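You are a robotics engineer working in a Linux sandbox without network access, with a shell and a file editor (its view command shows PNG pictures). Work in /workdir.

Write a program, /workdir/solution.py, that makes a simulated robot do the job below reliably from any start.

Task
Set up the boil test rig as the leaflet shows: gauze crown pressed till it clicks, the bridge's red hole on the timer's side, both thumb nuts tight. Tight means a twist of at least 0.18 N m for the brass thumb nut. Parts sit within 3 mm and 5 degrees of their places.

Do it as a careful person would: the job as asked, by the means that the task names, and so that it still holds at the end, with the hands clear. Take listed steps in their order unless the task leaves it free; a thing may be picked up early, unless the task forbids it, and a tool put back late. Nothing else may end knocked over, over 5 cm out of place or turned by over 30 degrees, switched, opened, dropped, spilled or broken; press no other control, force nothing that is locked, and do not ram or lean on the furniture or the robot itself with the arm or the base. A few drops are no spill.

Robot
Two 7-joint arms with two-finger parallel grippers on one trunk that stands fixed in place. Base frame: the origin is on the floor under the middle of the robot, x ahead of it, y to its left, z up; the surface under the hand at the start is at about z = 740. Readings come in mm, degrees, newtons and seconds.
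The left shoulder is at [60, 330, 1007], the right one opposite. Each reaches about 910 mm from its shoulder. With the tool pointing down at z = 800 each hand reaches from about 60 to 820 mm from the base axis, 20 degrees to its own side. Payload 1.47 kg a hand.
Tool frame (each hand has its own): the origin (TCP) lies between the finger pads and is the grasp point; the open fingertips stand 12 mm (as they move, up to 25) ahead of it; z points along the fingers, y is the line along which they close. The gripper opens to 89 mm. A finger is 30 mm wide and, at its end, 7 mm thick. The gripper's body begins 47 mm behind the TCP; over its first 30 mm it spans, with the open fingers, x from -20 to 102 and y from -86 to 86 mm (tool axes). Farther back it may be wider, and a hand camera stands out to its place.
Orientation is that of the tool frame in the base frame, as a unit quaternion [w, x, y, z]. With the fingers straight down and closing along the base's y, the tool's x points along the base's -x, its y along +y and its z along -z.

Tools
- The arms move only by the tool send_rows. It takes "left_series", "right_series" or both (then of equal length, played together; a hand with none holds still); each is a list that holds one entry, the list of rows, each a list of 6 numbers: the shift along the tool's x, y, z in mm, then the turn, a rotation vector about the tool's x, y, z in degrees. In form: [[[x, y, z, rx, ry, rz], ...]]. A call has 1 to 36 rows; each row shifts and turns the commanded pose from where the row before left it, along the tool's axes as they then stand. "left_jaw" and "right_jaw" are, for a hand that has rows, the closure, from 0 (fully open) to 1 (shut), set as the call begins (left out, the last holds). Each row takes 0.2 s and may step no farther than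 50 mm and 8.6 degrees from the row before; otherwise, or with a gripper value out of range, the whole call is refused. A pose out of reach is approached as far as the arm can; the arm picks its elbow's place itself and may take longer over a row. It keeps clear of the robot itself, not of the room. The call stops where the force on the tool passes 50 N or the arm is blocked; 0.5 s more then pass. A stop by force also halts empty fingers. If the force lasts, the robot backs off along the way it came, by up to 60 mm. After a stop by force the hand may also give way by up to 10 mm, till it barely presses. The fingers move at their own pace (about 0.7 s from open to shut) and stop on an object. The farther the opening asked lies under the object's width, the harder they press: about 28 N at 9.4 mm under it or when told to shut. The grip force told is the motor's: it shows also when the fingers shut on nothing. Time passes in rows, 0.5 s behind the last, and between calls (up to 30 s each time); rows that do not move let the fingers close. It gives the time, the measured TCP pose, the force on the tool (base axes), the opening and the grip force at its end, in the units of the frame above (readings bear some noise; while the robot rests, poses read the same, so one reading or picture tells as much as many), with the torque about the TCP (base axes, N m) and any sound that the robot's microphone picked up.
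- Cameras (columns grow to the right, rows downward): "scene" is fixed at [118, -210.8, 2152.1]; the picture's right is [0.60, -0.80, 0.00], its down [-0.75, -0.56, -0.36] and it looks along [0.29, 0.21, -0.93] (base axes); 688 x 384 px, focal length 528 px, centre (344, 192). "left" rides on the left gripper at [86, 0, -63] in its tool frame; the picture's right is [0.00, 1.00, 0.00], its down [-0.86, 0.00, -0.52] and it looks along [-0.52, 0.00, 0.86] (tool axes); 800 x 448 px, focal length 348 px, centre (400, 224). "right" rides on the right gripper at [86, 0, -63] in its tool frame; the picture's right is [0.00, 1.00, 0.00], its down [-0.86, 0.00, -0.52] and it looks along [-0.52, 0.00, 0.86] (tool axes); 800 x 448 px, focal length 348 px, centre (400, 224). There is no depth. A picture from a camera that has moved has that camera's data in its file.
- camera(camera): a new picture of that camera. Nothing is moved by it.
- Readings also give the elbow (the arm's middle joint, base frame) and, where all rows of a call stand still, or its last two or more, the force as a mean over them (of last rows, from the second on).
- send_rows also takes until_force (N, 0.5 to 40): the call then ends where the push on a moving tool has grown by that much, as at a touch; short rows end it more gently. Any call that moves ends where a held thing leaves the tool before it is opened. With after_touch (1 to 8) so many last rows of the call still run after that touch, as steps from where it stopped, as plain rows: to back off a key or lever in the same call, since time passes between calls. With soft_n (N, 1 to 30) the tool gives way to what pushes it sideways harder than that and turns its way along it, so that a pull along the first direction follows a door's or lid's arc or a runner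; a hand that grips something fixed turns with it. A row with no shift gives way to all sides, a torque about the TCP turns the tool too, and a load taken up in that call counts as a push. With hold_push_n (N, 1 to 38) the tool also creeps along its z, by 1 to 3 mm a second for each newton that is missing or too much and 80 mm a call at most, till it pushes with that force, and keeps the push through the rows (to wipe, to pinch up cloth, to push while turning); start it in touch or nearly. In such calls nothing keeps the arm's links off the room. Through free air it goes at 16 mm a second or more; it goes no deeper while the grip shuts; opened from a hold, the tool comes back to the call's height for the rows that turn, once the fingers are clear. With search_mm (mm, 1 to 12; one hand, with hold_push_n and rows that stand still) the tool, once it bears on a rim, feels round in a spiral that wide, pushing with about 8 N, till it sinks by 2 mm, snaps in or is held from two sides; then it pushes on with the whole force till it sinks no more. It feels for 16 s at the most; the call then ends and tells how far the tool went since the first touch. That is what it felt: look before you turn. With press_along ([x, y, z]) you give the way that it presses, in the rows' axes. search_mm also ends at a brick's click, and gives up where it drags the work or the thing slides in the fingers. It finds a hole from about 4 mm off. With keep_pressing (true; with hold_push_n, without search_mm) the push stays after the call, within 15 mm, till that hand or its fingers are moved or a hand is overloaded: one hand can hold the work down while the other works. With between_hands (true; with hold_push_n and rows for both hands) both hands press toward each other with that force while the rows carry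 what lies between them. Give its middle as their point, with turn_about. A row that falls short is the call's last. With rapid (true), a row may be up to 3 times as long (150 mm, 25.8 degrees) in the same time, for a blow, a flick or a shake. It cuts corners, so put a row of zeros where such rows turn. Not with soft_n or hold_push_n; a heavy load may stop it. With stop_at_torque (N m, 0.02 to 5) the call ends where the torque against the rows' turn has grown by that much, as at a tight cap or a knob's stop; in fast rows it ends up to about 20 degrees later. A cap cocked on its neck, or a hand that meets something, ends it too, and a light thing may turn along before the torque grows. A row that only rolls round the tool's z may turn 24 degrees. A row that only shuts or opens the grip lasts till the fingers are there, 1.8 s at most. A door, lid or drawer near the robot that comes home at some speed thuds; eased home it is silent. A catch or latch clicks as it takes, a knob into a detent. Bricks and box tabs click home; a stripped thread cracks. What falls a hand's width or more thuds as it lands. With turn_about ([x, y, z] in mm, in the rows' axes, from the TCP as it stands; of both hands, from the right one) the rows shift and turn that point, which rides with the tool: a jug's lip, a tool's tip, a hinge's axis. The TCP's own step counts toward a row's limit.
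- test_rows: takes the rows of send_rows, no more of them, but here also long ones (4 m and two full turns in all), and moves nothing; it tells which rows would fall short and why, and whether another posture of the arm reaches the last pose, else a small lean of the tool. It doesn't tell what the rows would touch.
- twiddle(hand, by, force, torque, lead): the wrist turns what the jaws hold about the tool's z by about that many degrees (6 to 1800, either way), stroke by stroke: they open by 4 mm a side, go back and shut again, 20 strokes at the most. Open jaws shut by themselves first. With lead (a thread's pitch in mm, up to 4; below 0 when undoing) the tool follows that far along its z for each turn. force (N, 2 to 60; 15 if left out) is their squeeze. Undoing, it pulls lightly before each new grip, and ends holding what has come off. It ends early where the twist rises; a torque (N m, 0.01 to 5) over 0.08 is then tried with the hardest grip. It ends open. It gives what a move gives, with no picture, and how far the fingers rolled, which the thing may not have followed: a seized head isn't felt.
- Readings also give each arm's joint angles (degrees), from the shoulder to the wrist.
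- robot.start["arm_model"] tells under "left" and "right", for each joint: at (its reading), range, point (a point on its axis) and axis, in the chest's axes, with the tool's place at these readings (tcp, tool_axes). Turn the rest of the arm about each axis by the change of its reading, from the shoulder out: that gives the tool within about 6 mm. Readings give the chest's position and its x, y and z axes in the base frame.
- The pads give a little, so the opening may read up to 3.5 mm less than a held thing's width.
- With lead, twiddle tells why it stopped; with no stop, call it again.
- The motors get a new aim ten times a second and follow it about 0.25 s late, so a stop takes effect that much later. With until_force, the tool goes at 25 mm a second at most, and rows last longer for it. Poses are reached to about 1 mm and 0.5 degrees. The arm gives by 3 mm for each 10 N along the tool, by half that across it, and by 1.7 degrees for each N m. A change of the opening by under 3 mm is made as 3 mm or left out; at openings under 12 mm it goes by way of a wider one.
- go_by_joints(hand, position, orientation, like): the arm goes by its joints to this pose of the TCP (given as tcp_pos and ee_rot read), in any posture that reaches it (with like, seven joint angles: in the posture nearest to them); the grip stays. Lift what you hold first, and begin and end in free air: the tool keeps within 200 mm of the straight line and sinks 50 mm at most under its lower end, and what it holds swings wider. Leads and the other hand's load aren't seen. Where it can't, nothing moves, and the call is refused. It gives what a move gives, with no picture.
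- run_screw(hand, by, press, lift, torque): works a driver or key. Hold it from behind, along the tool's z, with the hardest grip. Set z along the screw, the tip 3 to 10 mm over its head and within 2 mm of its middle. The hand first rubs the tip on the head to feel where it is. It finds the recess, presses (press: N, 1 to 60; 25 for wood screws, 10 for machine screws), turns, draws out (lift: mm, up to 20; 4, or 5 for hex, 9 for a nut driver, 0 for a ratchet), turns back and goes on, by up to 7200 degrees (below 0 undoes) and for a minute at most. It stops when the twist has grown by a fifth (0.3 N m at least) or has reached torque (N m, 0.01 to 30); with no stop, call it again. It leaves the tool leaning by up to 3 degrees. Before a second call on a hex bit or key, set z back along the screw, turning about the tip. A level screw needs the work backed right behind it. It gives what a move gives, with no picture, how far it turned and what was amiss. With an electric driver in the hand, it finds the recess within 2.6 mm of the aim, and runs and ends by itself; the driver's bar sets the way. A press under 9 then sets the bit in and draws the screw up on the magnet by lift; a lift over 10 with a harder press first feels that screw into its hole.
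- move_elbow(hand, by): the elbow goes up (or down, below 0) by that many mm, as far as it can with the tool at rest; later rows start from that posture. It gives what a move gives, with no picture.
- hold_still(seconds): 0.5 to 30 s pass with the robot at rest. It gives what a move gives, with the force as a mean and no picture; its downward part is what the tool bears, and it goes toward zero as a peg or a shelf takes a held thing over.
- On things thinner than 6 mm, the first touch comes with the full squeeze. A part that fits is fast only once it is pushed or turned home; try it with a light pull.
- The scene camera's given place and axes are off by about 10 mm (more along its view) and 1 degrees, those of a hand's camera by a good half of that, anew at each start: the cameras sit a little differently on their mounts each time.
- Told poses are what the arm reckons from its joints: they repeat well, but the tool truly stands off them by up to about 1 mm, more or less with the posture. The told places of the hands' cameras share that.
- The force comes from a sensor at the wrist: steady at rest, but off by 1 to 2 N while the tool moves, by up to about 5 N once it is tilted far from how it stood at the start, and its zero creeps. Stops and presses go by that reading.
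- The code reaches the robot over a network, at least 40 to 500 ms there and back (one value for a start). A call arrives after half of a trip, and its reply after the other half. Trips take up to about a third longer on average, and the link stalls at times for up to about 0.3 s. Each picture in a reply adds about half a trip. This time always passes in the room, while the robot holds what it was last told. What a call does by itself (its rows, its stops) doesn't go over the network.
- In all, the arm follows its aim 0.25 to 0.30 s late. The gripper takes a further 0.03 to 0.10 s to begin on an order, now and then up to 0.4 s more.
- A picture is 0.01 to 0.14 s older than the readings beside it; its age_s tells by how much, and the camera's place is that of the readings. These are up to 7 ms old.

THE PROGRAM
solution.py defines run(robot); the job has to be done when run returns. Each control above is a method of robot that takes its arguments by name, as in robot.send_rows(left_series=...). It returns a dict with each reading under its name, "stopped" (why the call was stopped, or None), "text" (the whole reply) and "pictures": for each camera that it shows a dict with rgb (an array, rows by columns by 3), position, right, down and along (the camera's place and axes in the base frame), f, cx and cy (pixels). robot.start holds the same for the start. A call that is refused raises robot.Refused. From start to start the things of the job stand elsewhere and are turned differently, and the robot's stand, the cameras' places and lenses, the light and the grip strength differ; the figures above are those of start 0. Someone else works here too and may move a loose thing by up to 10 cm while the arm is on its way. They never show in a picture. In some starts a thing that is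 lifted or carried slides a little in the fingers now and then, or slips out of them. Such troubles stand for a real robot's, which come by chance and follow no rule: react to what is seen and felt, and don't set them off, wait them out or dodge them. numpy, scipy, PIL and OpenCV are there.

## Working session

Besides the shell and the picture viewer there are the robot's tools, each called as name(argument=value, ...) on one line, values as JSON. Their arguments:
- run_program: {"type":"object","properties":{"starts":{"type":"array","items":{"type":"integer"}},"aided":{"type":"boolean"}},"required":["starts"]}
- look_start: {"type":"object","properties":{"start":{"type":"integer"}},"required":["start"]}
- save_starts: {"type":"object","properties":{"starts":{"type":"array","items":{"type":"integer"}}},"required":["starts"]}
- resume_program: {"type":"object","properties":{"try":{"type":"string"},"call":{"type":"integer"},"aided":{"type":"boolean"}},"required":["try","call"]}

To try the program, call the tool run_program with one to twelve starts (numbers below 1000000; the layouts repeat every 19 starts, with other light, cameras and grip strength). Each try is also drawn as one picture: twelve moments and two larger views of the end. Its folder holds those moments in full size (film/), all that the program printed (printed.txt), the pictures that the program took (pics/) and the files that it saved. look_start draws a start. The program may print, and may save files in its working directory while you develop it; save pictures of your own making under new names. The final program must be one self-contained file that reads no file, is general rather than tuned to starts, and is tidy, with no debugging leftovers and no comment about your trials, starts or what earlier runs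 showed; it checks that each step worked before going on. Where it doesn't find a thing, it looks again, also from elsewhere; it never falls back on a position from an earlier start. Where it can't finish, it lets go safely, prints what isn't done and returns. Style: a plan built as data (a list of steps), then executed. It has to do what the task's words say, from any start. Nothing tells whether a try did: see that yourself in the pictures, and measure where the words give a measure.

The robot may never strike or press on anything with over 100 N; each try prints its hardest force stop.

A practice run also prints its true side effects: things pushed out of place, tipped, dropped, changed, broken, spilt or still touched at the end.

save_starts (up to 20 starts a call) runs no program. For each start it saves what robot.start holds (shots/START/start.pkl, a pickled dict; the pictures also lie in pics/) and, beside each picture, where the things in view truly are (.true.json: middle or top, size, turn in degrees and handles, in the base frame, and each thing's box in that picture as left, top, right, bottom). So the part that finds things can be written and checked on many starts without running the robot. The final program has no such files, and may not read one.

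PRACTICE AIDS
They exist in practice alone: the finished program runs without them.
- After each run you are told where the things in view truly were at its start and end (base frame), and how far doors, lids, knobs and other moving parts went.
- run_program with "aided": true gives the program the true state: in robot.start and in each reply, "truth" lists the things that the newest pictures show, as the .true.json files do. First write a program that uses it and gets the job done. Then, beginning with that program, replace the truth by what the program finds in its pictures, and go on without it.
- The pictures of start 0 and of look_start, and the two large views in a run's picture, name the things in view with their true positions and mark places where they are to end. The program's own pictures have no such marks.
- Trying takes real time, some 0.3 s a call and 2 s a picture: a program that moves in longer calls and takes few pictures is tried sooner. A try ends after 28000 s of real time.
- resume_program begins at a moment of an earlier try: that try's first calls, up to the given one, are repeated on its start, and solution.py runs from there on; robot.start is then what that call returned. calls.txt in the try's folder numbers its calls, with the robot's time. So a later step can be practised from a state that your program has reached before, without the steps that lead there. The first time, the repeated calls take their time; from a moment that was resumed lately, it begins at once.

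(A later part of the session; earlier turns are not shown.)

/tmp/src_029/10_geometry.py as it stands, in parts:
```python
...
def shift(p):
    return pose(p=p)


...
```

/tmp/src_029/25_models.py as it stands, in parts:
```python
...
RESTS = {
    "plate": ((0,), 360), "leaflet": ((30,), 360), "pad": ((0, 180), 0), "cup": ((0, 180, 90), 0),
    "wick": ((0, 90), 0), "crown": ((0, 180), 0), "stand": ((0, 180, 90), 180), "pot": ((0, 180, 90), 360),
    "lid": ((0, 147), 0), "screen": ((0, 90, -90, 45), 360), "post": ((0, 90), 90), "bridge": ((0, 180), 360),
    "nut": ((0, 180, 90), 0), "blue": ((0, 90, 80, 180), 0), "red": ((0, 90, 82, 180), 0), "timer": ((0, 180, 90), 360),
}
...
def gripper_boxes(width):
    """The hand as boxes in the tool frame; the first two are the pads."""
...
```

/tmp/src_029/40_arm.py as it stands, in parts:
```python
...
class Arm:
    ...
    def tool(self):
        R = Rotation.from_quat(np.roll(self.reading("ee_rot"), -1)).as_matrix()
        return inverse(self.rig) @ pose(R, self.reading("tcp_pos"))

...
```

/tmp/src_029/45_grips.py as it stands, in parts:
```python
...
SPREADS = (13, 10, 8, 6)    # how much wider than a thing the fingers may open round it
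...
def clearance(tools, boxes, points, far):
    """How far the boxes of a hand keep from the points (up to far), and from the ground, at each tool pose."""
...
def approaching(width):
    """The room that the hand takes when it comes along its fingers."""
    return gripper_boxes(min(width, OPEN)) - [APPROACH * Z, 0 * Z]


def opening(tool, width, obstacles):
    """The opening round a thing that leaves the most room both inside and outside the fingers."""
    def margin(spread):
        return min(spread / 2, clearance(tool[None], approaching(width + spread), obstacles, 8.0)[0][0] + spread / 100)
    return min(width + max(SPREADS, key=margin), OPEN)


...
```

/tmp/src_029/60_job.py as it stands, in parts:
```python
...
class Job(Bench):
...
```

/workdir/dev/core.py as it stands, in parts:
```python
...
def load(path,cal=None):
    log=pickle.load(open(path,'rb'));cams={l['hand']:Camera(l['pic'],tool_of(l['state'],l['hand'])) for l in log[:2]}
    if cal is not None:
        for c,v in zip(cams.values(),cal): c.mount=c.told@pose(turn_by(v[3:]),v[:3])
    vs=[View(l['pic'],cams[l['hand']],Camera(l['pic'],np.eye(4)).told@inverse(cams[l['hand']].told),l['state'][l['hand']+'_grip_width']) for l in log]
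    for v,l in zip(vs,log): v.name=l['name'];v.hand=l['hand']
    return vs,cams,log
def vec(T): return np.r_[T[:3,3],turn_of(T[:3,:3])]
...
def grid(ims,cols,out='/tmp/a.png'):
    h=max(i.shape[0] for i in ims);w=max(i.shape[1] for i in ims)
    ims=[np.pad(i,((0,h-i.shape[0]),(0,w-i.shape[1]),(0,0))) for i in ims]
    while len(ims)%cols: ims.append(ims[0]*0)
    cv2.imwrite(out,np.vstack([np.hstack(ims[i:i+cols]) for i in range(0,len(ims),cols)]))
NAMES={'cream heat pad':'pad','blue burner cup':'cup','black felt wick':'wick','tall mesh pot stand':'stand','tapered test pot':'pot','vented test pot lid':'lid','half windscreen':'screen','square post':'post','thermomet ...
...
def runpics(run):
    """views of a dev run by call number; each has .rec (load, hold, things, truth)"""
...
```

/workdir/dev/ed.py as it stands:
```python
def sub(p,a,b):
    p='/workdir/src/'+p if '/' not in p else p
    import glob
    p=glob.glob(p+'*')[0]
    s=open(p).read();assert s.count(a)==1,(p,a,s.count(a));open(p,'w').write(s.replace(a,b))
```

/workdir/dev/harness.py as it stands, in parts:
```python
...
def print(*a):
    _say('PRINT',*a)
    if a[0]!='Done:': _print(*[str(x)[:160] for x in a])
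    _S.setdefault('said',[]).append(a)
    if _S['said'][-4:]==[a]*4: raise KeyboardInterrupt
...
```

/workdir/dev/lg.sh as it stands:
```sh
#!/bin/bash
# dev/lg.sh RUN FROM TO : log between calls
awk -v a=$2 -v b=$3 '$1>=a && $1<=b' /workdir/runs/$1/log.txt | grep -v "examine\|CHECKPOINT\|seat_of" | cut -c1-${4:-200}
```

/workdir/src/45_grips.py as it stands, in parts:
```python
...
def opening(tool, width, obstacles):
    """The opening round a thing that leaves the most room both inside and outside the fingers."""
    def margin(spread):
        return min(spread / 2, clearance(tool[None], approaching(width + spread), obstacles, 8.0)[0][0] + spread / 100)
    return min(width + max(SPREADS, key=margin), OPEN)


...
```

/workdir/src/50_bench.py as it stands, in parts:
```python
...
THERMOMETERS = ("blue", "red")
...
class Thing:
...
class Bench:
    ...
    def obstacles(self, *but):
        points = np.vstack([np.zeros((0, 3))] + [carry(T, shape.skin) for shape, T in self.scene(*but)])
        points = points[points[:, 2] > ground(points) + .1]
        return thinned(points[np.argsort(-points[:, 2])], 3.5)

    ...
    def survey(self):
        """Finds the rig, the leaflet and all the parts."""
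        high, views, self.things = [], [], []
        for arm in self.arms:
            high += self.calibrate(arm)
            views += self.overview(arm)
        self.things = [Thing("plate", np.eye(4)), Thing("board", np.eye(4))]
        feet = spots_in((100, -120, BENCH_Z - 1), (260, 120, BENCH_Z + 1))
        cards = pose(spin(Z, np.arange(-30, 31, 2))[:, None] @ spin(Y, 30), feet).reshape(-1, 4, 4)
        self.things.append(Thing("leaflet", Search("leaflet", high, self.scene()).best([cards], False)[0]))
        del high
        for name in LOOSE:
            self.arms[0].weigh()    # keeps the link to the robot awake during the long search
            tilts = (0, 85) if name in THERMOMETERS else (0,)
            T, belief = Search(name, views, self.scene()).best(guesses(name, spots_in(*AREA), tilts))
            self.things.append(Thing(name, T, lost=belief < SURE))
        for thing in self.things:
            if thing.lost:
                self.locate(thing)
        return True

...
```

```bash
cd /workdir; cat > /tmp/q.py <<'E'
import pickle,numpy as np,sys
np.set_printoptions(precision=1,suppress=True)
recs=pickle.load(open('/workdir/runs/029_start67/pics.pkl','rb'));rig=recs[-1]['rig'][:3,3]
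for r in recs:
    if r['n']>600:
        print(r['n'],[(t['name'][:8],(np.array(t['centre'])-np.round(rig/5)*5*[1,1,0]-[0,0,762]),t['tilt']) for t in r['truth'] if t['name'][:4] in('tape','vent','blue','red ') and 'cup' not in t['name']])
print([ (n,T[:3,3],T[:3,2]*100) for n,T,l in recs[-1]['things'] if n in('blue','red','pot','lid')])
E
python3 /tmp/q.py | cut -c1-260 | sed 's/array//g' | head -30; dev/lg.sh 029_start67 622 640 170; grep -n "^65[0-4]\|^ *65[0-4]" runs/029_start67/calls.txt | cut -c1-300
```

```text
603 [('tapered ', ([ 8.,  2., 85.]), 0), ('vented t', ([  0.,   2., 120.]), 0), ('blue dia', ([ -26., -279.,    7.]), 90), ('red dial', ([  57., -340.,   48.]), 1)]
605 [('tapered ', ([ 8.,  2., 85.]), 0), ('vented t', ([  0.,   2., 120.]), 0), ('blue dia', ([ -26., -278.,   37.]), 90), ('red dial', ([  57., -340.,   48.]), 1)]
611 [('tapered ', ([ 8.,  2., 85.]), 0), ('vented t', ([  0.,   2., 120.]), 0), ('blue dia', ([  26., -253.,    7.]), 90), ('red dial', ([  57., -340.,   48.]), 1)]
613 [('tapered ', ([ 8.,  2., 85.]), 0), ('vented t', ([  0.,   2., 120.]), 0), ('blue dia', ([  26., -253.,    7.]), 90), ('red dial', ([  57., -340.,   48.]), 1)]
616 [('tapered ', ([ 8.,  2., 85.]), 0), ('vented t', ([  0.,   2., 120.]), 0), ('blue dia', ([  26., -253.,    7.]), 90), ('red dial', ([  57., -340.,   48.]), 1)]
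619 [('tapered ', ([ 8.,  2., 85.]), 0), ('vented t', ([  0.,   2., 120.]), 0), ('blue dia', ([  26., -253.,    7.]), 90), ('red dial', ([  57., -340.,   48.]), 1)]
622 [('tapered ', ([ 8.,  2., 85.]), 0), ('vented t', ([  0.,   2., 120.]), 0), ('blue dia', ([  26., -254.,    7.]), 90), ('red dial', ([  57., -340.,   48.]), 1)]
624 [('tapered ', ([ 8.,  2., 85.]), 0), ('vented t', ([  0.,   2., 120.]), 0), ('blue dia', ([  26., -254.,   36.]), 90), ('red dial', ([  57., -340.,   48.]), 1)]
626 [('tapered ', ([ 8.,  2., 85.]), 0), ('vented t', ([  0.,   2., 120.]), 0), ('blue dia', ([  1.,   1., 226.]), 1), ('red dial', ([  57., -340.,   48.]), 1)]
631 [('tapered ', ([ 8.,  2., 85.]), 0), ('vented t', ([  0.,   2., 120.]), 0), ('blue dia', ([  0.,   1., 121.]), 0), ('red dial', ([  57., -340.,   48.]), 1)]
634 [('tapered ', ([ 8.,  2., 85.]), 0), ('vented t', ([  0.,   2., 120.]), 0), ('blue dia', ([  0.,   1., 121.]), 0), ('red dial', ([  57., -340.,   48.]), 1)]
636 [('tapered ', ([ 8.,  2., 85.]), 0), ('vented t', ([  0.,   2., 120.]), 0), ('blue dia', ([  0.,   1., 121.]), 0), ('red dial', ([  57., -340.,   48.]), 1)]
639 [('tapered ', ([ 8.,  2., 85.]), 0), ('vented t', ([  0.,   2., 120.]), 0), ('blue dia', ([  0.,   1., 121.]), 0), ('red dial', ([  57., -340.,   48.]), 1)]
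641 [('tapered ', ([ 8.,  2., 85.]), 0), ('vented t', ([  0.,   2., 120.]), 0), ('blue dia', ([  0.,   1., 121.]), 0), ('red dial', ([  57., -340.,   48.]), 1)]
643 [('tapered ', ([ 8.,  2., 85.]), 0), ('vented t', ([  0.,   2., 120.]), 0), ('blue dia', ([  0.,   1., 121.]), 0), ('red dial', ([  57., -340.,   48.]), 1)]
646 [('tapered ', ([ 8.,  2., 85.]), 0), ('vented t', ([  0.,   2., 120.]), 0), ('blue dia', ([  0.,   1., 121.]), 0), ('red dial', ([  57., -340.,   48.]), 1)]
648 [('tapered ', ([ 8.,  2., 85.]), 0), ('vented t', ([  0.,   2., 120.]), 0), ('blue dia', ([  0.,   1., 121.]), 0), ('red dial', ([  57., -340.,  108.]), 1)]
650 [('tapered ', ([ 8.,  2., 85.]), 0), ('vented t', ([  0.,   2., 120.]), 0), ('blue dia', ([  0.,   1., 121.]), 0), ('red dial', ([ -1., -45., 237.]), 1)]
656 [('tapered ', ([ 8., -1., 85.]), 0), ('vented t', ([  0.,  -1., 120.]), 0), ('blue dia', ([  0.,   0., 121.]), 0), ('red dial', ([  0., -45., 110.]), 0)]
659 [('tapered ', ([ 8., -1., 85.]), 0), ('vented t', ([  0.,  -1., 120.]), 0), ('blue dia', ([  0.,   0., 121.]), 0), ('red dial', ([  0., -45., 110.]), 0)]
661 [('tapered ', ([ 8., -1., 85.]), 0), ('vented t', ([  0.,  -1., 120.]), 0), ('blue dia', ([  0.,   0., 121.]), 0), ('red dial', ([  0., -45., 110.]), 0)]
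663 [('tapered ', ([ 8., -1., 85.]), 0), ('vented t', ([  0.,  -1., 120.]), 0), ('blue dia', ([  0.,   0., 121.]), 0), ('red dial', ([  0., -45., 110.]), 0)]
665 [('tapered ', ([ 8., -1., 85.]), 0), ('vented t', ([  0.,  -1., 120.]), 0), ('blue dia', ([  0.,   0., 121.]), 0), ('red dial', ([  0., -45., 110.]), 0)]
667 [('tapered ', ([ 8., -1., 85.]), 0), ('vented t', ([  0.,  -1., 120.]), 0), ('blue dia', ([  0.,   0., 121.]), 0), ('red dial', ([  0., -45., 110.]), 0)]
670 [('tapered ', ([ 8., -1., 85.]), 0), ('vented t', ([  0.,  -1., 120.]), 0), ('blue dia', ([  0.,   0., 121.]), 0), ('red dial', ([  0., -45., 110.]), 0)]
672 [('tapered ', ([ 8., -1., 85.]), 0), ('vented t', ([  0.,  -1., 120.]), 0), ('blue dia', ([  0.,   0., 121.]), 0), ('red dial', ([  0., -45., 110.]), 0)]
675 [('tapered ', ([ 8., -1., 85.]), 0), ('vented t', ([  0.,  -1., 120.]), 0), ('blue dia', ([  0.,   0., 121.]), 0), ('red dial', ([  0., -45., 110.]), 0)]
678 [('tapered ', ([ 8., -1., 85.]), 0), ('vented t', ([  0.,  -1., 120.]), 0), ('blue dia', ([  0.,   0., 121.]), 0), ('red dial', ([  0., -45., 110.]), 0)]
680 [('tapered ', ([ 8., -1., 85.]), 0), ('vented t', ([  0.,  -1., 120.]), 0), ('blue dia', ([  0.,   0., 121.]), 0), ('red dial', ([  0., -45., 110.]), 0)]
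683 [('tapered ', ([ 8., -1., 85.]), 0), ('vented t', ([  0.,  -1., 120.]), 0), ('blue dia', ([  0.,   0., 121.]), 0), ('red dial', ([  0., -45., 110.]), 0)]
 622 < inspect [-16.5 -0.1 98.2 -0.3 119.9 -0.2] err[0.5 1.3 0.7] t90/90 0.64/110 0.64 0.64 0.60 0.56 0.42 0.63
 623 . r until_force=12 p [-8.4 -217.5 54.1] F [-1.2 -0.3 1.4] w 33.7 17.2
 624 < inspect [-16.5 -0.1 98.2 -0.3 119.9 -0.2] err[0.5 1.3 1.8] t90/90 0.63/110 0.63 0.63 0.64 0.55 0.37 0.64
 624 > insert Move(right blue c7.3 w34 p60 lean30/60 seat) 'blue thermomet' [2251s/3681s]
 626 < inspect [-17.4 -0.2 97.9 -0.2 120. -0.2] err[0.8 0.5 1.4] t0/1 0.69/110 0.75 0.75 0.37 0.30 0.30 0.77
 627 . r until_force=3.0 p [-14.3 9.3 175.7] F [-1.5 0. 2.6] w 33.7 17.4 stopped in row 34 TOUCH
 627 < lower 3.78 
 628 . r right_jaw=0.47 p [-14.3 9.3 175.6] F [-1.7 -0.1 2.2] w 46.9 0.0
 634 < check <blue [0.5 0.7 156. ] t0> off 0.7 0.3 err[0.3 1.4 0.4] t0/0 0.55/241 0.56 0.56 0.18 0.57 0.56
 634 PRINT Done: blue thermometer in the blue hole
 634 > do 'red thermomete' [2290s/3735s]
650:650 2341.0 s camera
651:651 2350.1 s send_rows
652:652 2352.5 s send_rows
653:653 2354.0 s send_rows
654:654 2356.1 s send_rows
```

```bash
cd /workdir; export OMP_NUM_THREADS=1; cat > /tmp/q.py <<'E'
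exec(open('/workdir/dev/core.py').read())
P=runpics('029_start67');v=P[650];r=v.rec
print(v.tool)
j=Job.__new__(Job);j.things=[Thing(n,T) for n,T,l in r['things']]
red=[t for t in j.things if t.name=='red'][0]
T=v.tool.copy();T[:3,3]=[-4.2,-47,181.6]
ob=j.obstacles(red)
for s in SPREADS: print(s,clearance(T[None],approaching(34+s),ob,8.))
print(gripper_boxes(47))
grid([P[650].rgb[:,:,::-1],P[656].rgb[:,:,::-1]],1)
E
python3 /tmp/q.py | head -60; sed -n 1,81p src/25_models.py | grep -n -B1 -A22 "def finger_reach" ; sed -n 94,164p src/25_models.py
```

```text
[[  0.94   0.26   0.23  -6.27]
 [  0.26  -0.96   0.06 -47.07]
 [  0.24   0.    -0.97 308.99]
 [  0.     0.     0.     1.  ]]
13 (array([0.]), array([155.4]))
10 (array([0.]), array([155.03]))
8 (array([0.07]), array([154.8]))
6 (array([0.22]), array([154.6]))
[[[ -15.5    23.5   -15.95]
  [  15.5    30.5    23.05]]

 [[ -15.5   -30.5   -15.95]
  [  15.5   -23.5    23.05]]

 [[  -8.     29.5   -16.95]
  [   8.     36.5    14.05]]

 [[  -8.    -36.5   -16.95]
  [   8.    -29.5    14.05]]

 [[ -15.     24.5   -28.95]
  [  15.     43.5   -13.95]]

 [[ -15.    -43.5   -28.95]
  [  15.    -24.5   -13.95]]

 [[ -15.     11.5   -52.  ]
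  [  15.     52.5   -22.95]]

 [[ -15.    -52.5   -52.  ]
  [  15.    -11.5   -22.95]]

 [[  -8.      0.    -90.  ]
  [   8.     63.5   -33.95]]

 [[  -8.    -63.5   -90.  ]
  [   8.     -0.    -33.95]]

 [[  -8.      0.    -90.  ]
  [   8.     76.5   -40.95]]

 [[  -8.    -76.5   -90.  ]
  [   8.     -0.    -40.95]]

 [[ -26.    -52.    -90.  ]
  [  31.     52.    -46.  ]]

 [[ -39.    -52.   -160.  ]
  [  39.     52.    -90.  ]]

 [[ -61.    -20.   -121.  ]
  [ -25.     20.    -79.  ]]

 [[  68.    -17.    -98.  ]
  [ 108.     17.    -57.  ]]

 [[  30.     -7.   -128.  ]
  [  80.      7.    -80.  ]]

 [[ -48.    -48.   -290.  ]
SHAPES = {
    "plate": plate_shape(),
    "board": board_shape(),
    "leaflet": leaflet_shape(),
    "pad": Shape().lathe((0, 0), (28.4, 0), (28.9, 12), (25.5, 12), (25.5, 8.2), (0, 8.2), colour="cream"),
    "cup": Shape().lathe((0, .3), (24.2, .3), (24.2, 16.3), (22.8, 16.3), (22.8, 1.5), (0, 1.5), colour="blue")
                  .ring(25.2, 10.5, thick=2),
    "wick": Shape().lathe((0, 0), (20, 0, 0), (21.5, 1.5), (21.5, 20.5), (20, 22, 0), (0, 22), colour="black"),
    "crown": Shape().lathe((26.3, .4), (26.3, 16, 0)).lathe((26.3, 16), (15, 16), colour="brown")
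                    .lathe((15, 16, 0), (0, 16)),
    "stand": stand_shape(),
    "pot": pot_shape(),
    "lid": Shape().lathe((0, 0), (28, 0), (28, 6, 0), (31.7, 6, 0), (31.7, 8), (7.8, 8, 0), colour="steel")
                  .lathe((7.8, 8), (8.5, 24.2), (5.5, 24.2), (4, 0, 0)),
    "screen": screen_shape(),
    "post": post_shape(),
    "bridge": bridge_shape(),
    "nut": Shape().lathe((4.5, 0, 0), (8, 0), (8, 5.9, 0), (15, 5.9), (14.6, 15), (4.5, 15), (4.5, 0, 0), colour="brass"),
    "blue": thermometer_shape(94, "blue"),
    "red": thermometer_shape(116, "red"),
    "timer": timer_shape(),
}


# How each thing can rest, as tilts about its y, and the turn about its z after which it looks the same (0: any).
RESTS = {
    "plate": ((0,), 360), "leaflet": ((30,), 360), "pad": ((0, 180), 0), "cup": ((0, 180, 90), 0),
    "wick": ((0, 90), 0), "crown": ((0, 180), 0), "stand": ((0, 180, 90), 180), "pot": ((0, 180, 90), 360),
    "lid": ((0, 147), 0), "screen": ((0, 90, -90, 45), 360), "post": ((0, 90), 90), "bridge": ((0, 180), 360),
    "nut": ((0, 180, 90), 0), "blue": ((0, 90, 80, 180), 0), "red": ((0, 90, 82, 180), 0), "timer": ((0, 180, 90), 360),
}


def twins(yaws=(0,), height=0.0):
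    """Turns about z and, for a thing of that height, the same turns upside down."""
    turns = pose(spin(Z, yaws))
    return np.vstack([turns, turns @ swing(spin(X, 180), height / 2 * Z)]) if height else turns


# Turns after which a thing looks nearly the same.
TWINS = {
    "pad": twins(height=12), "cup": twins(height=16.6), "wick": twins(height=22), "crown": twins(height=16.4),
    "stand": twins(range(0, 180, 5), 62.9), "pot": twins(range(0, 360, 6)), "screen": twins(height=84),
    "post": twins(range(0, 90, 6)), "bridge": twins((0, 180), 9.8), "timer": twins((0, 180), 18.2),
}


def ground(points):
    """Height of the bench, the board or the plate under points."""
    xy = points[..., :2]
    height = np.where(((xy > BOARD[0]) & (xy < BOARD[1])).all(-1), BOARD_Z, BENCH_Z)
    return np.where((np.abs(xy) < (75, 120)).all(-1), 0, height)


def finger_reach(width):
    """How far the fingertips stand ahead of the TCP; they swing on links."""
    return np.sqrt(55 ** 2 - (width / 2 - 9) ** 2) - 30


def gripper_boxes(width):
    """The hand as boxes in the tool frame; the first two are the pads."""
    h, t = width / 2, finger_reach(width)
    finger = np.array([((-15.5, h, t - 39), (15.5, h + 7, t)), ((-8, h + 6, t - 40), (8, h + 13, t - 9)),
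                       ((-15, h + 1, t - 52), (15, h + 20, t - 37)), ((-15, max(h - 12, 5), -52), (15, h + 29, t - 46)),
                       ((-8, 0, -90), (8, h + 40, t - 57)), ((-8, 0, -90), (8, min(h + 53, 86), t - 64))])
    other = np.sort(finger * (1, -1, 1), axis=1)
    body = [((-26, -52, -90), (31, 52, -46)), ((-39, -52, -160), (39, 52, -90)), ((-61, -20, -121), (-25, 20, -79)),
            ((68, -17, -98), (108, 17, -57)), ((30, -7, -128), (80, 7, -80)), ((-48, -48, -290), (48, 48, -150))]
    return np.vstack([np.stack([finger, other], 1).reshape(-1, 2, 3), body])
```

```bash
cd /workdir; export OMP_NUM_THREADS=1; cat > /tmp/e.py <<'E'
exec(open('/workdir/dev/ed.py').read())
sub('45','''    """The opening round a thing that leaves the most room both inside and outside the fingers."""
    def margin(spread):
        return min(spread / 2, clearance(tool[None], approaching(width + spread), obstacles, 8.0)[0][0] + spread / 100)
''','''    """The opening round a thing that leaves the most room both inside and outside the fingers."""
    def margin(spread):
        outside = clearance(np.array([tool, shift(4 * Z) @ tool]), approaching(width + spread), obstacles, 8.0)[0]
        return min(spread / 2, outside.mean() + spread / 100)
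''')
E
python3 /tmp/e.py; python3 - <<'E'
exec(open('/workdir/dev/core.py').read())
P=runpics('029_start67');v=P[650];r=v.rec
j=Job.__new__(Job);j.things=[Thing(n,T) for n,T,l in r['things']]
red=[t for t in j.things if t.name=='red'][0]
T=v.tool.copy();T[:3,3]=[-4.2,-47,181.6]
print(opening(T,34,j.obstacles(red)))
for run in ('028_start48','028_start44','028_start41'):
    P=runpics(run);r=[r for r in P.recs if r['things']][0]
    print(run,[vec(T) for n,T,l in r['things'] if n=='leaflet'],{t['name'] for r in P.recs for t in r['truth'] or []}-set(NAMES))
    print([ (np.array(t['centre'])-r['rig'][:3,3],t['yaw']) for q in P.recs[:12] for t in q['truth'] or [] if 'leaf' in t['name']][:1])
E
grep -n -A12 "def leaflet_shape" src/25_models.py
```

```text
40
028_start48 [array([184.07,  22.19, -16.29,   0.16,  29.96,  -1.81])] set()
[]
028_start44 [array([184.08, -10.75, -14.82,   0.45,  31.09,  -0.88])] {'test rig base', 'red lead', 'boil test project board'}
[]
028_start41 [array([168.78,   1.93, -15.91,   1.1 ,  30.3 ,  -4.28])] set()
[]
36:def leaflet_shape():
37-    """The card that leans behind the board; upright, with the printed side towards -x."""
38-    return Shape(gap=6).block((0, -210, 0), (2, 210, 297), "steel")
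39-
40-
41-def stand_shape():
42-    s = Shape(gap=4.14)
43-    for z in np.linspace(.4, 62.5, 6):
44-        s.ring(35.55, z, thick=1.1)
45-    for foot in 35.55 * spin(Z, np.arange(10, 360, 20)) @ X:
46-        s.line(foot, foot + 62.5 * Z, thick=1.1)
47-    for x in (-16, 16):
48-        s.edge(spaced((x, -32, 56.2), (x, 32, 56.2), 1.5), Y, thick=2)
```

```bash
cd /workdir; python3 - <<'E'
import pickle,glob,collections
c=collections.Counter()
for f in glob.glob('/workdir/runs/02[5-9]*/pics.pkl'):
    recs=pickle.load(open(f,'rb'))
    for n in {t['name'] for r in recs for t in r['truth'] or []}: c[n]+=1
print(c)
recs=pickle.load(open('/workdir/runs/028_start44/pics.pkl','rb'))
print([(r['n'],t) for r in recs for t in r['truth'] or [] if t['name']=='red lead'][:2],recs[-1]['rig'][:3,3])
E
```

```text
Counter({'square post': 23, 'vented test pot lid': 23, 'red dial thermometer': 23, 'blue dial thermometer': 23, 'tapered test pot': 23, 'tall mesh pot stand': 23, 'yellow timer': 23, 'cream heat pad': 23, 'half windscreen': 23, 'gauze crown': 23, 'blue burner cup': 23, 'brass thumb nut': 23, 'thermometer bridge': 23, 'black felt wick': 23, 'test rig base': 5, 'boil test project board': 5, 'red lead': 3, 'red plug': 2, 'grey lead': 1, 'boil test rig leaflet': 1, 'cork sanding block': 1})
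[(125, {'name': 'red lead', 'centre': [684.0, 510.0, 743.0], 'corners': [[610.0, 534.0, 742.0], [608.0, 491.0, 742.0], [781.0, 480.0, 746.0], [781.0, 540.0, 746.0]], 'top_z': 747.0}), (127, {'name': 'red lead', 'centre': [684.0, 510.0, 743.0], 'corners': [[610.0, 534.0, 742.0], [608.0, 491.0, 742.0], [781.0, 480.0, 746.0], [781.0, 540.0, 746.0]], 'top_z': 747.0})] [615.39979464  49.94954726 761.97951459]
```

```bash
cd /workdir; export OMP_NUM_THREADS=1; cat > /tmp/e.py <<'E'
exec(open('/workdir/dev/ed.py').read())
sub('50','''            tilts = (0, 85) if name in THERMOMETERS else (0,)
''','''            tilts = RESTS[name][0][:3 if name in THERMOMETERS else 1]
''')
E
python3 /tmp/e.py; (python3 dev/surv.py 028_start41 029_start42 > /tmp/s1.txt 2>&1 &  python3 dev/surv.py 028_start48 029_start67 > /tmp/s2.txt 2>&1; wait); cat /tmp/s1.txt /tmp/s2.txt | cut -c1-250; cat dev/prof.py | head -30
```

```text
028_start41 117s 282MB leaflet 0.3 0.1 []
029_start42 111s 282MB leaflet 0.0 0.0 ['nut 139', 'blue 6']
028_start48 121s 265MB leaflet 46.2 1.0 ['nut 121', 'screen 8']
029_start67 116s 277MB leaflet 0.1 0.0 ['nut 119']
import resource,cProfile,pstats
def rss(): return resource.getrusage(0).ru_maxrss//1024
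exec(open('/workdir/dev/core.py').read())
print('import',rss(),time.process_time())
P=runpics(sys.argv[1]);ns=[r['n'] for r in P.recs if not r['things']]
print(len(ns),rss())
hands={h:[n for n in ns if P[n].rec['hand']==h] if 0 else [r['n'] for r in P.recs if not r['things'] and r['hand']==h] for h in('right','left')}
views=[P[n] for h in hands for n in hands[h][-5:]]
print('views',rss())
for v in views: v.cues
print('cues',rss(),time.process_time())
scene=[(SHAPES['plate'],np.eye(4)),(SHAPES['board'],np.eye(4))]
pr=cProfile.Profile();pr.enable()
for name in LOOSE:
    t=time.process_time()
    tilts = RESTS[name][0] if name in (*THERMOMETERS, "screen") else (0,)
    T,b=Search(name,views,scene).best(guesses(name,spots_in(*AREA),tilts));scene.append((SHAPES[name],T))
    print(name,'%.2f'%b,T[:3,3].round(),'%.1fs'%(time.process_time()-t),rss())
pr.disable();pstats.Stats(pr).sort_stats('tottime').print_stats(8)
```

```bash
cd /workdir; python3 - <<'E'
import pickle,numpy as np
np.set_printoptions(precision=0,suppress=True)
for run in ('029_start42','028_start48','029_start67'):
    recs=pickle.load(open(f'/workdir/runs/{run}/pics.pkl','rb'));rig=recs[-1]['rig'][:3,3]
    print(run,{tuple((np.array(t['centre'])-rig).round()) for r in recs if not r['things'] for t in r['truth'] or [] if 'nut' in t['name']},[T[:3,3] for n,T,l in [r for r in recs if len(r['things'])>19][0]['things'] if n=='nut'])
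E
```

```text
029_start42 {(np.float64(-195.0), np.float64(44.0), np.float64(-3.0))} [array([-222.,  -91.,  -10.]), array([-195.,   45.,  -10.])]
028_start48 {(np.float64(-206.0), np.float64(103.0), np.float64(-3.0))} [array([-206.,  103.,  -10.]), array([-233.,  -14.,  -14.])]
029_start67 {(np.float64(-206.0), np.float64(101.0), np.float64(-4.0))} [array([-206.,  103.,  -10.]), array([-233.,  -14.,  -14.])]
```

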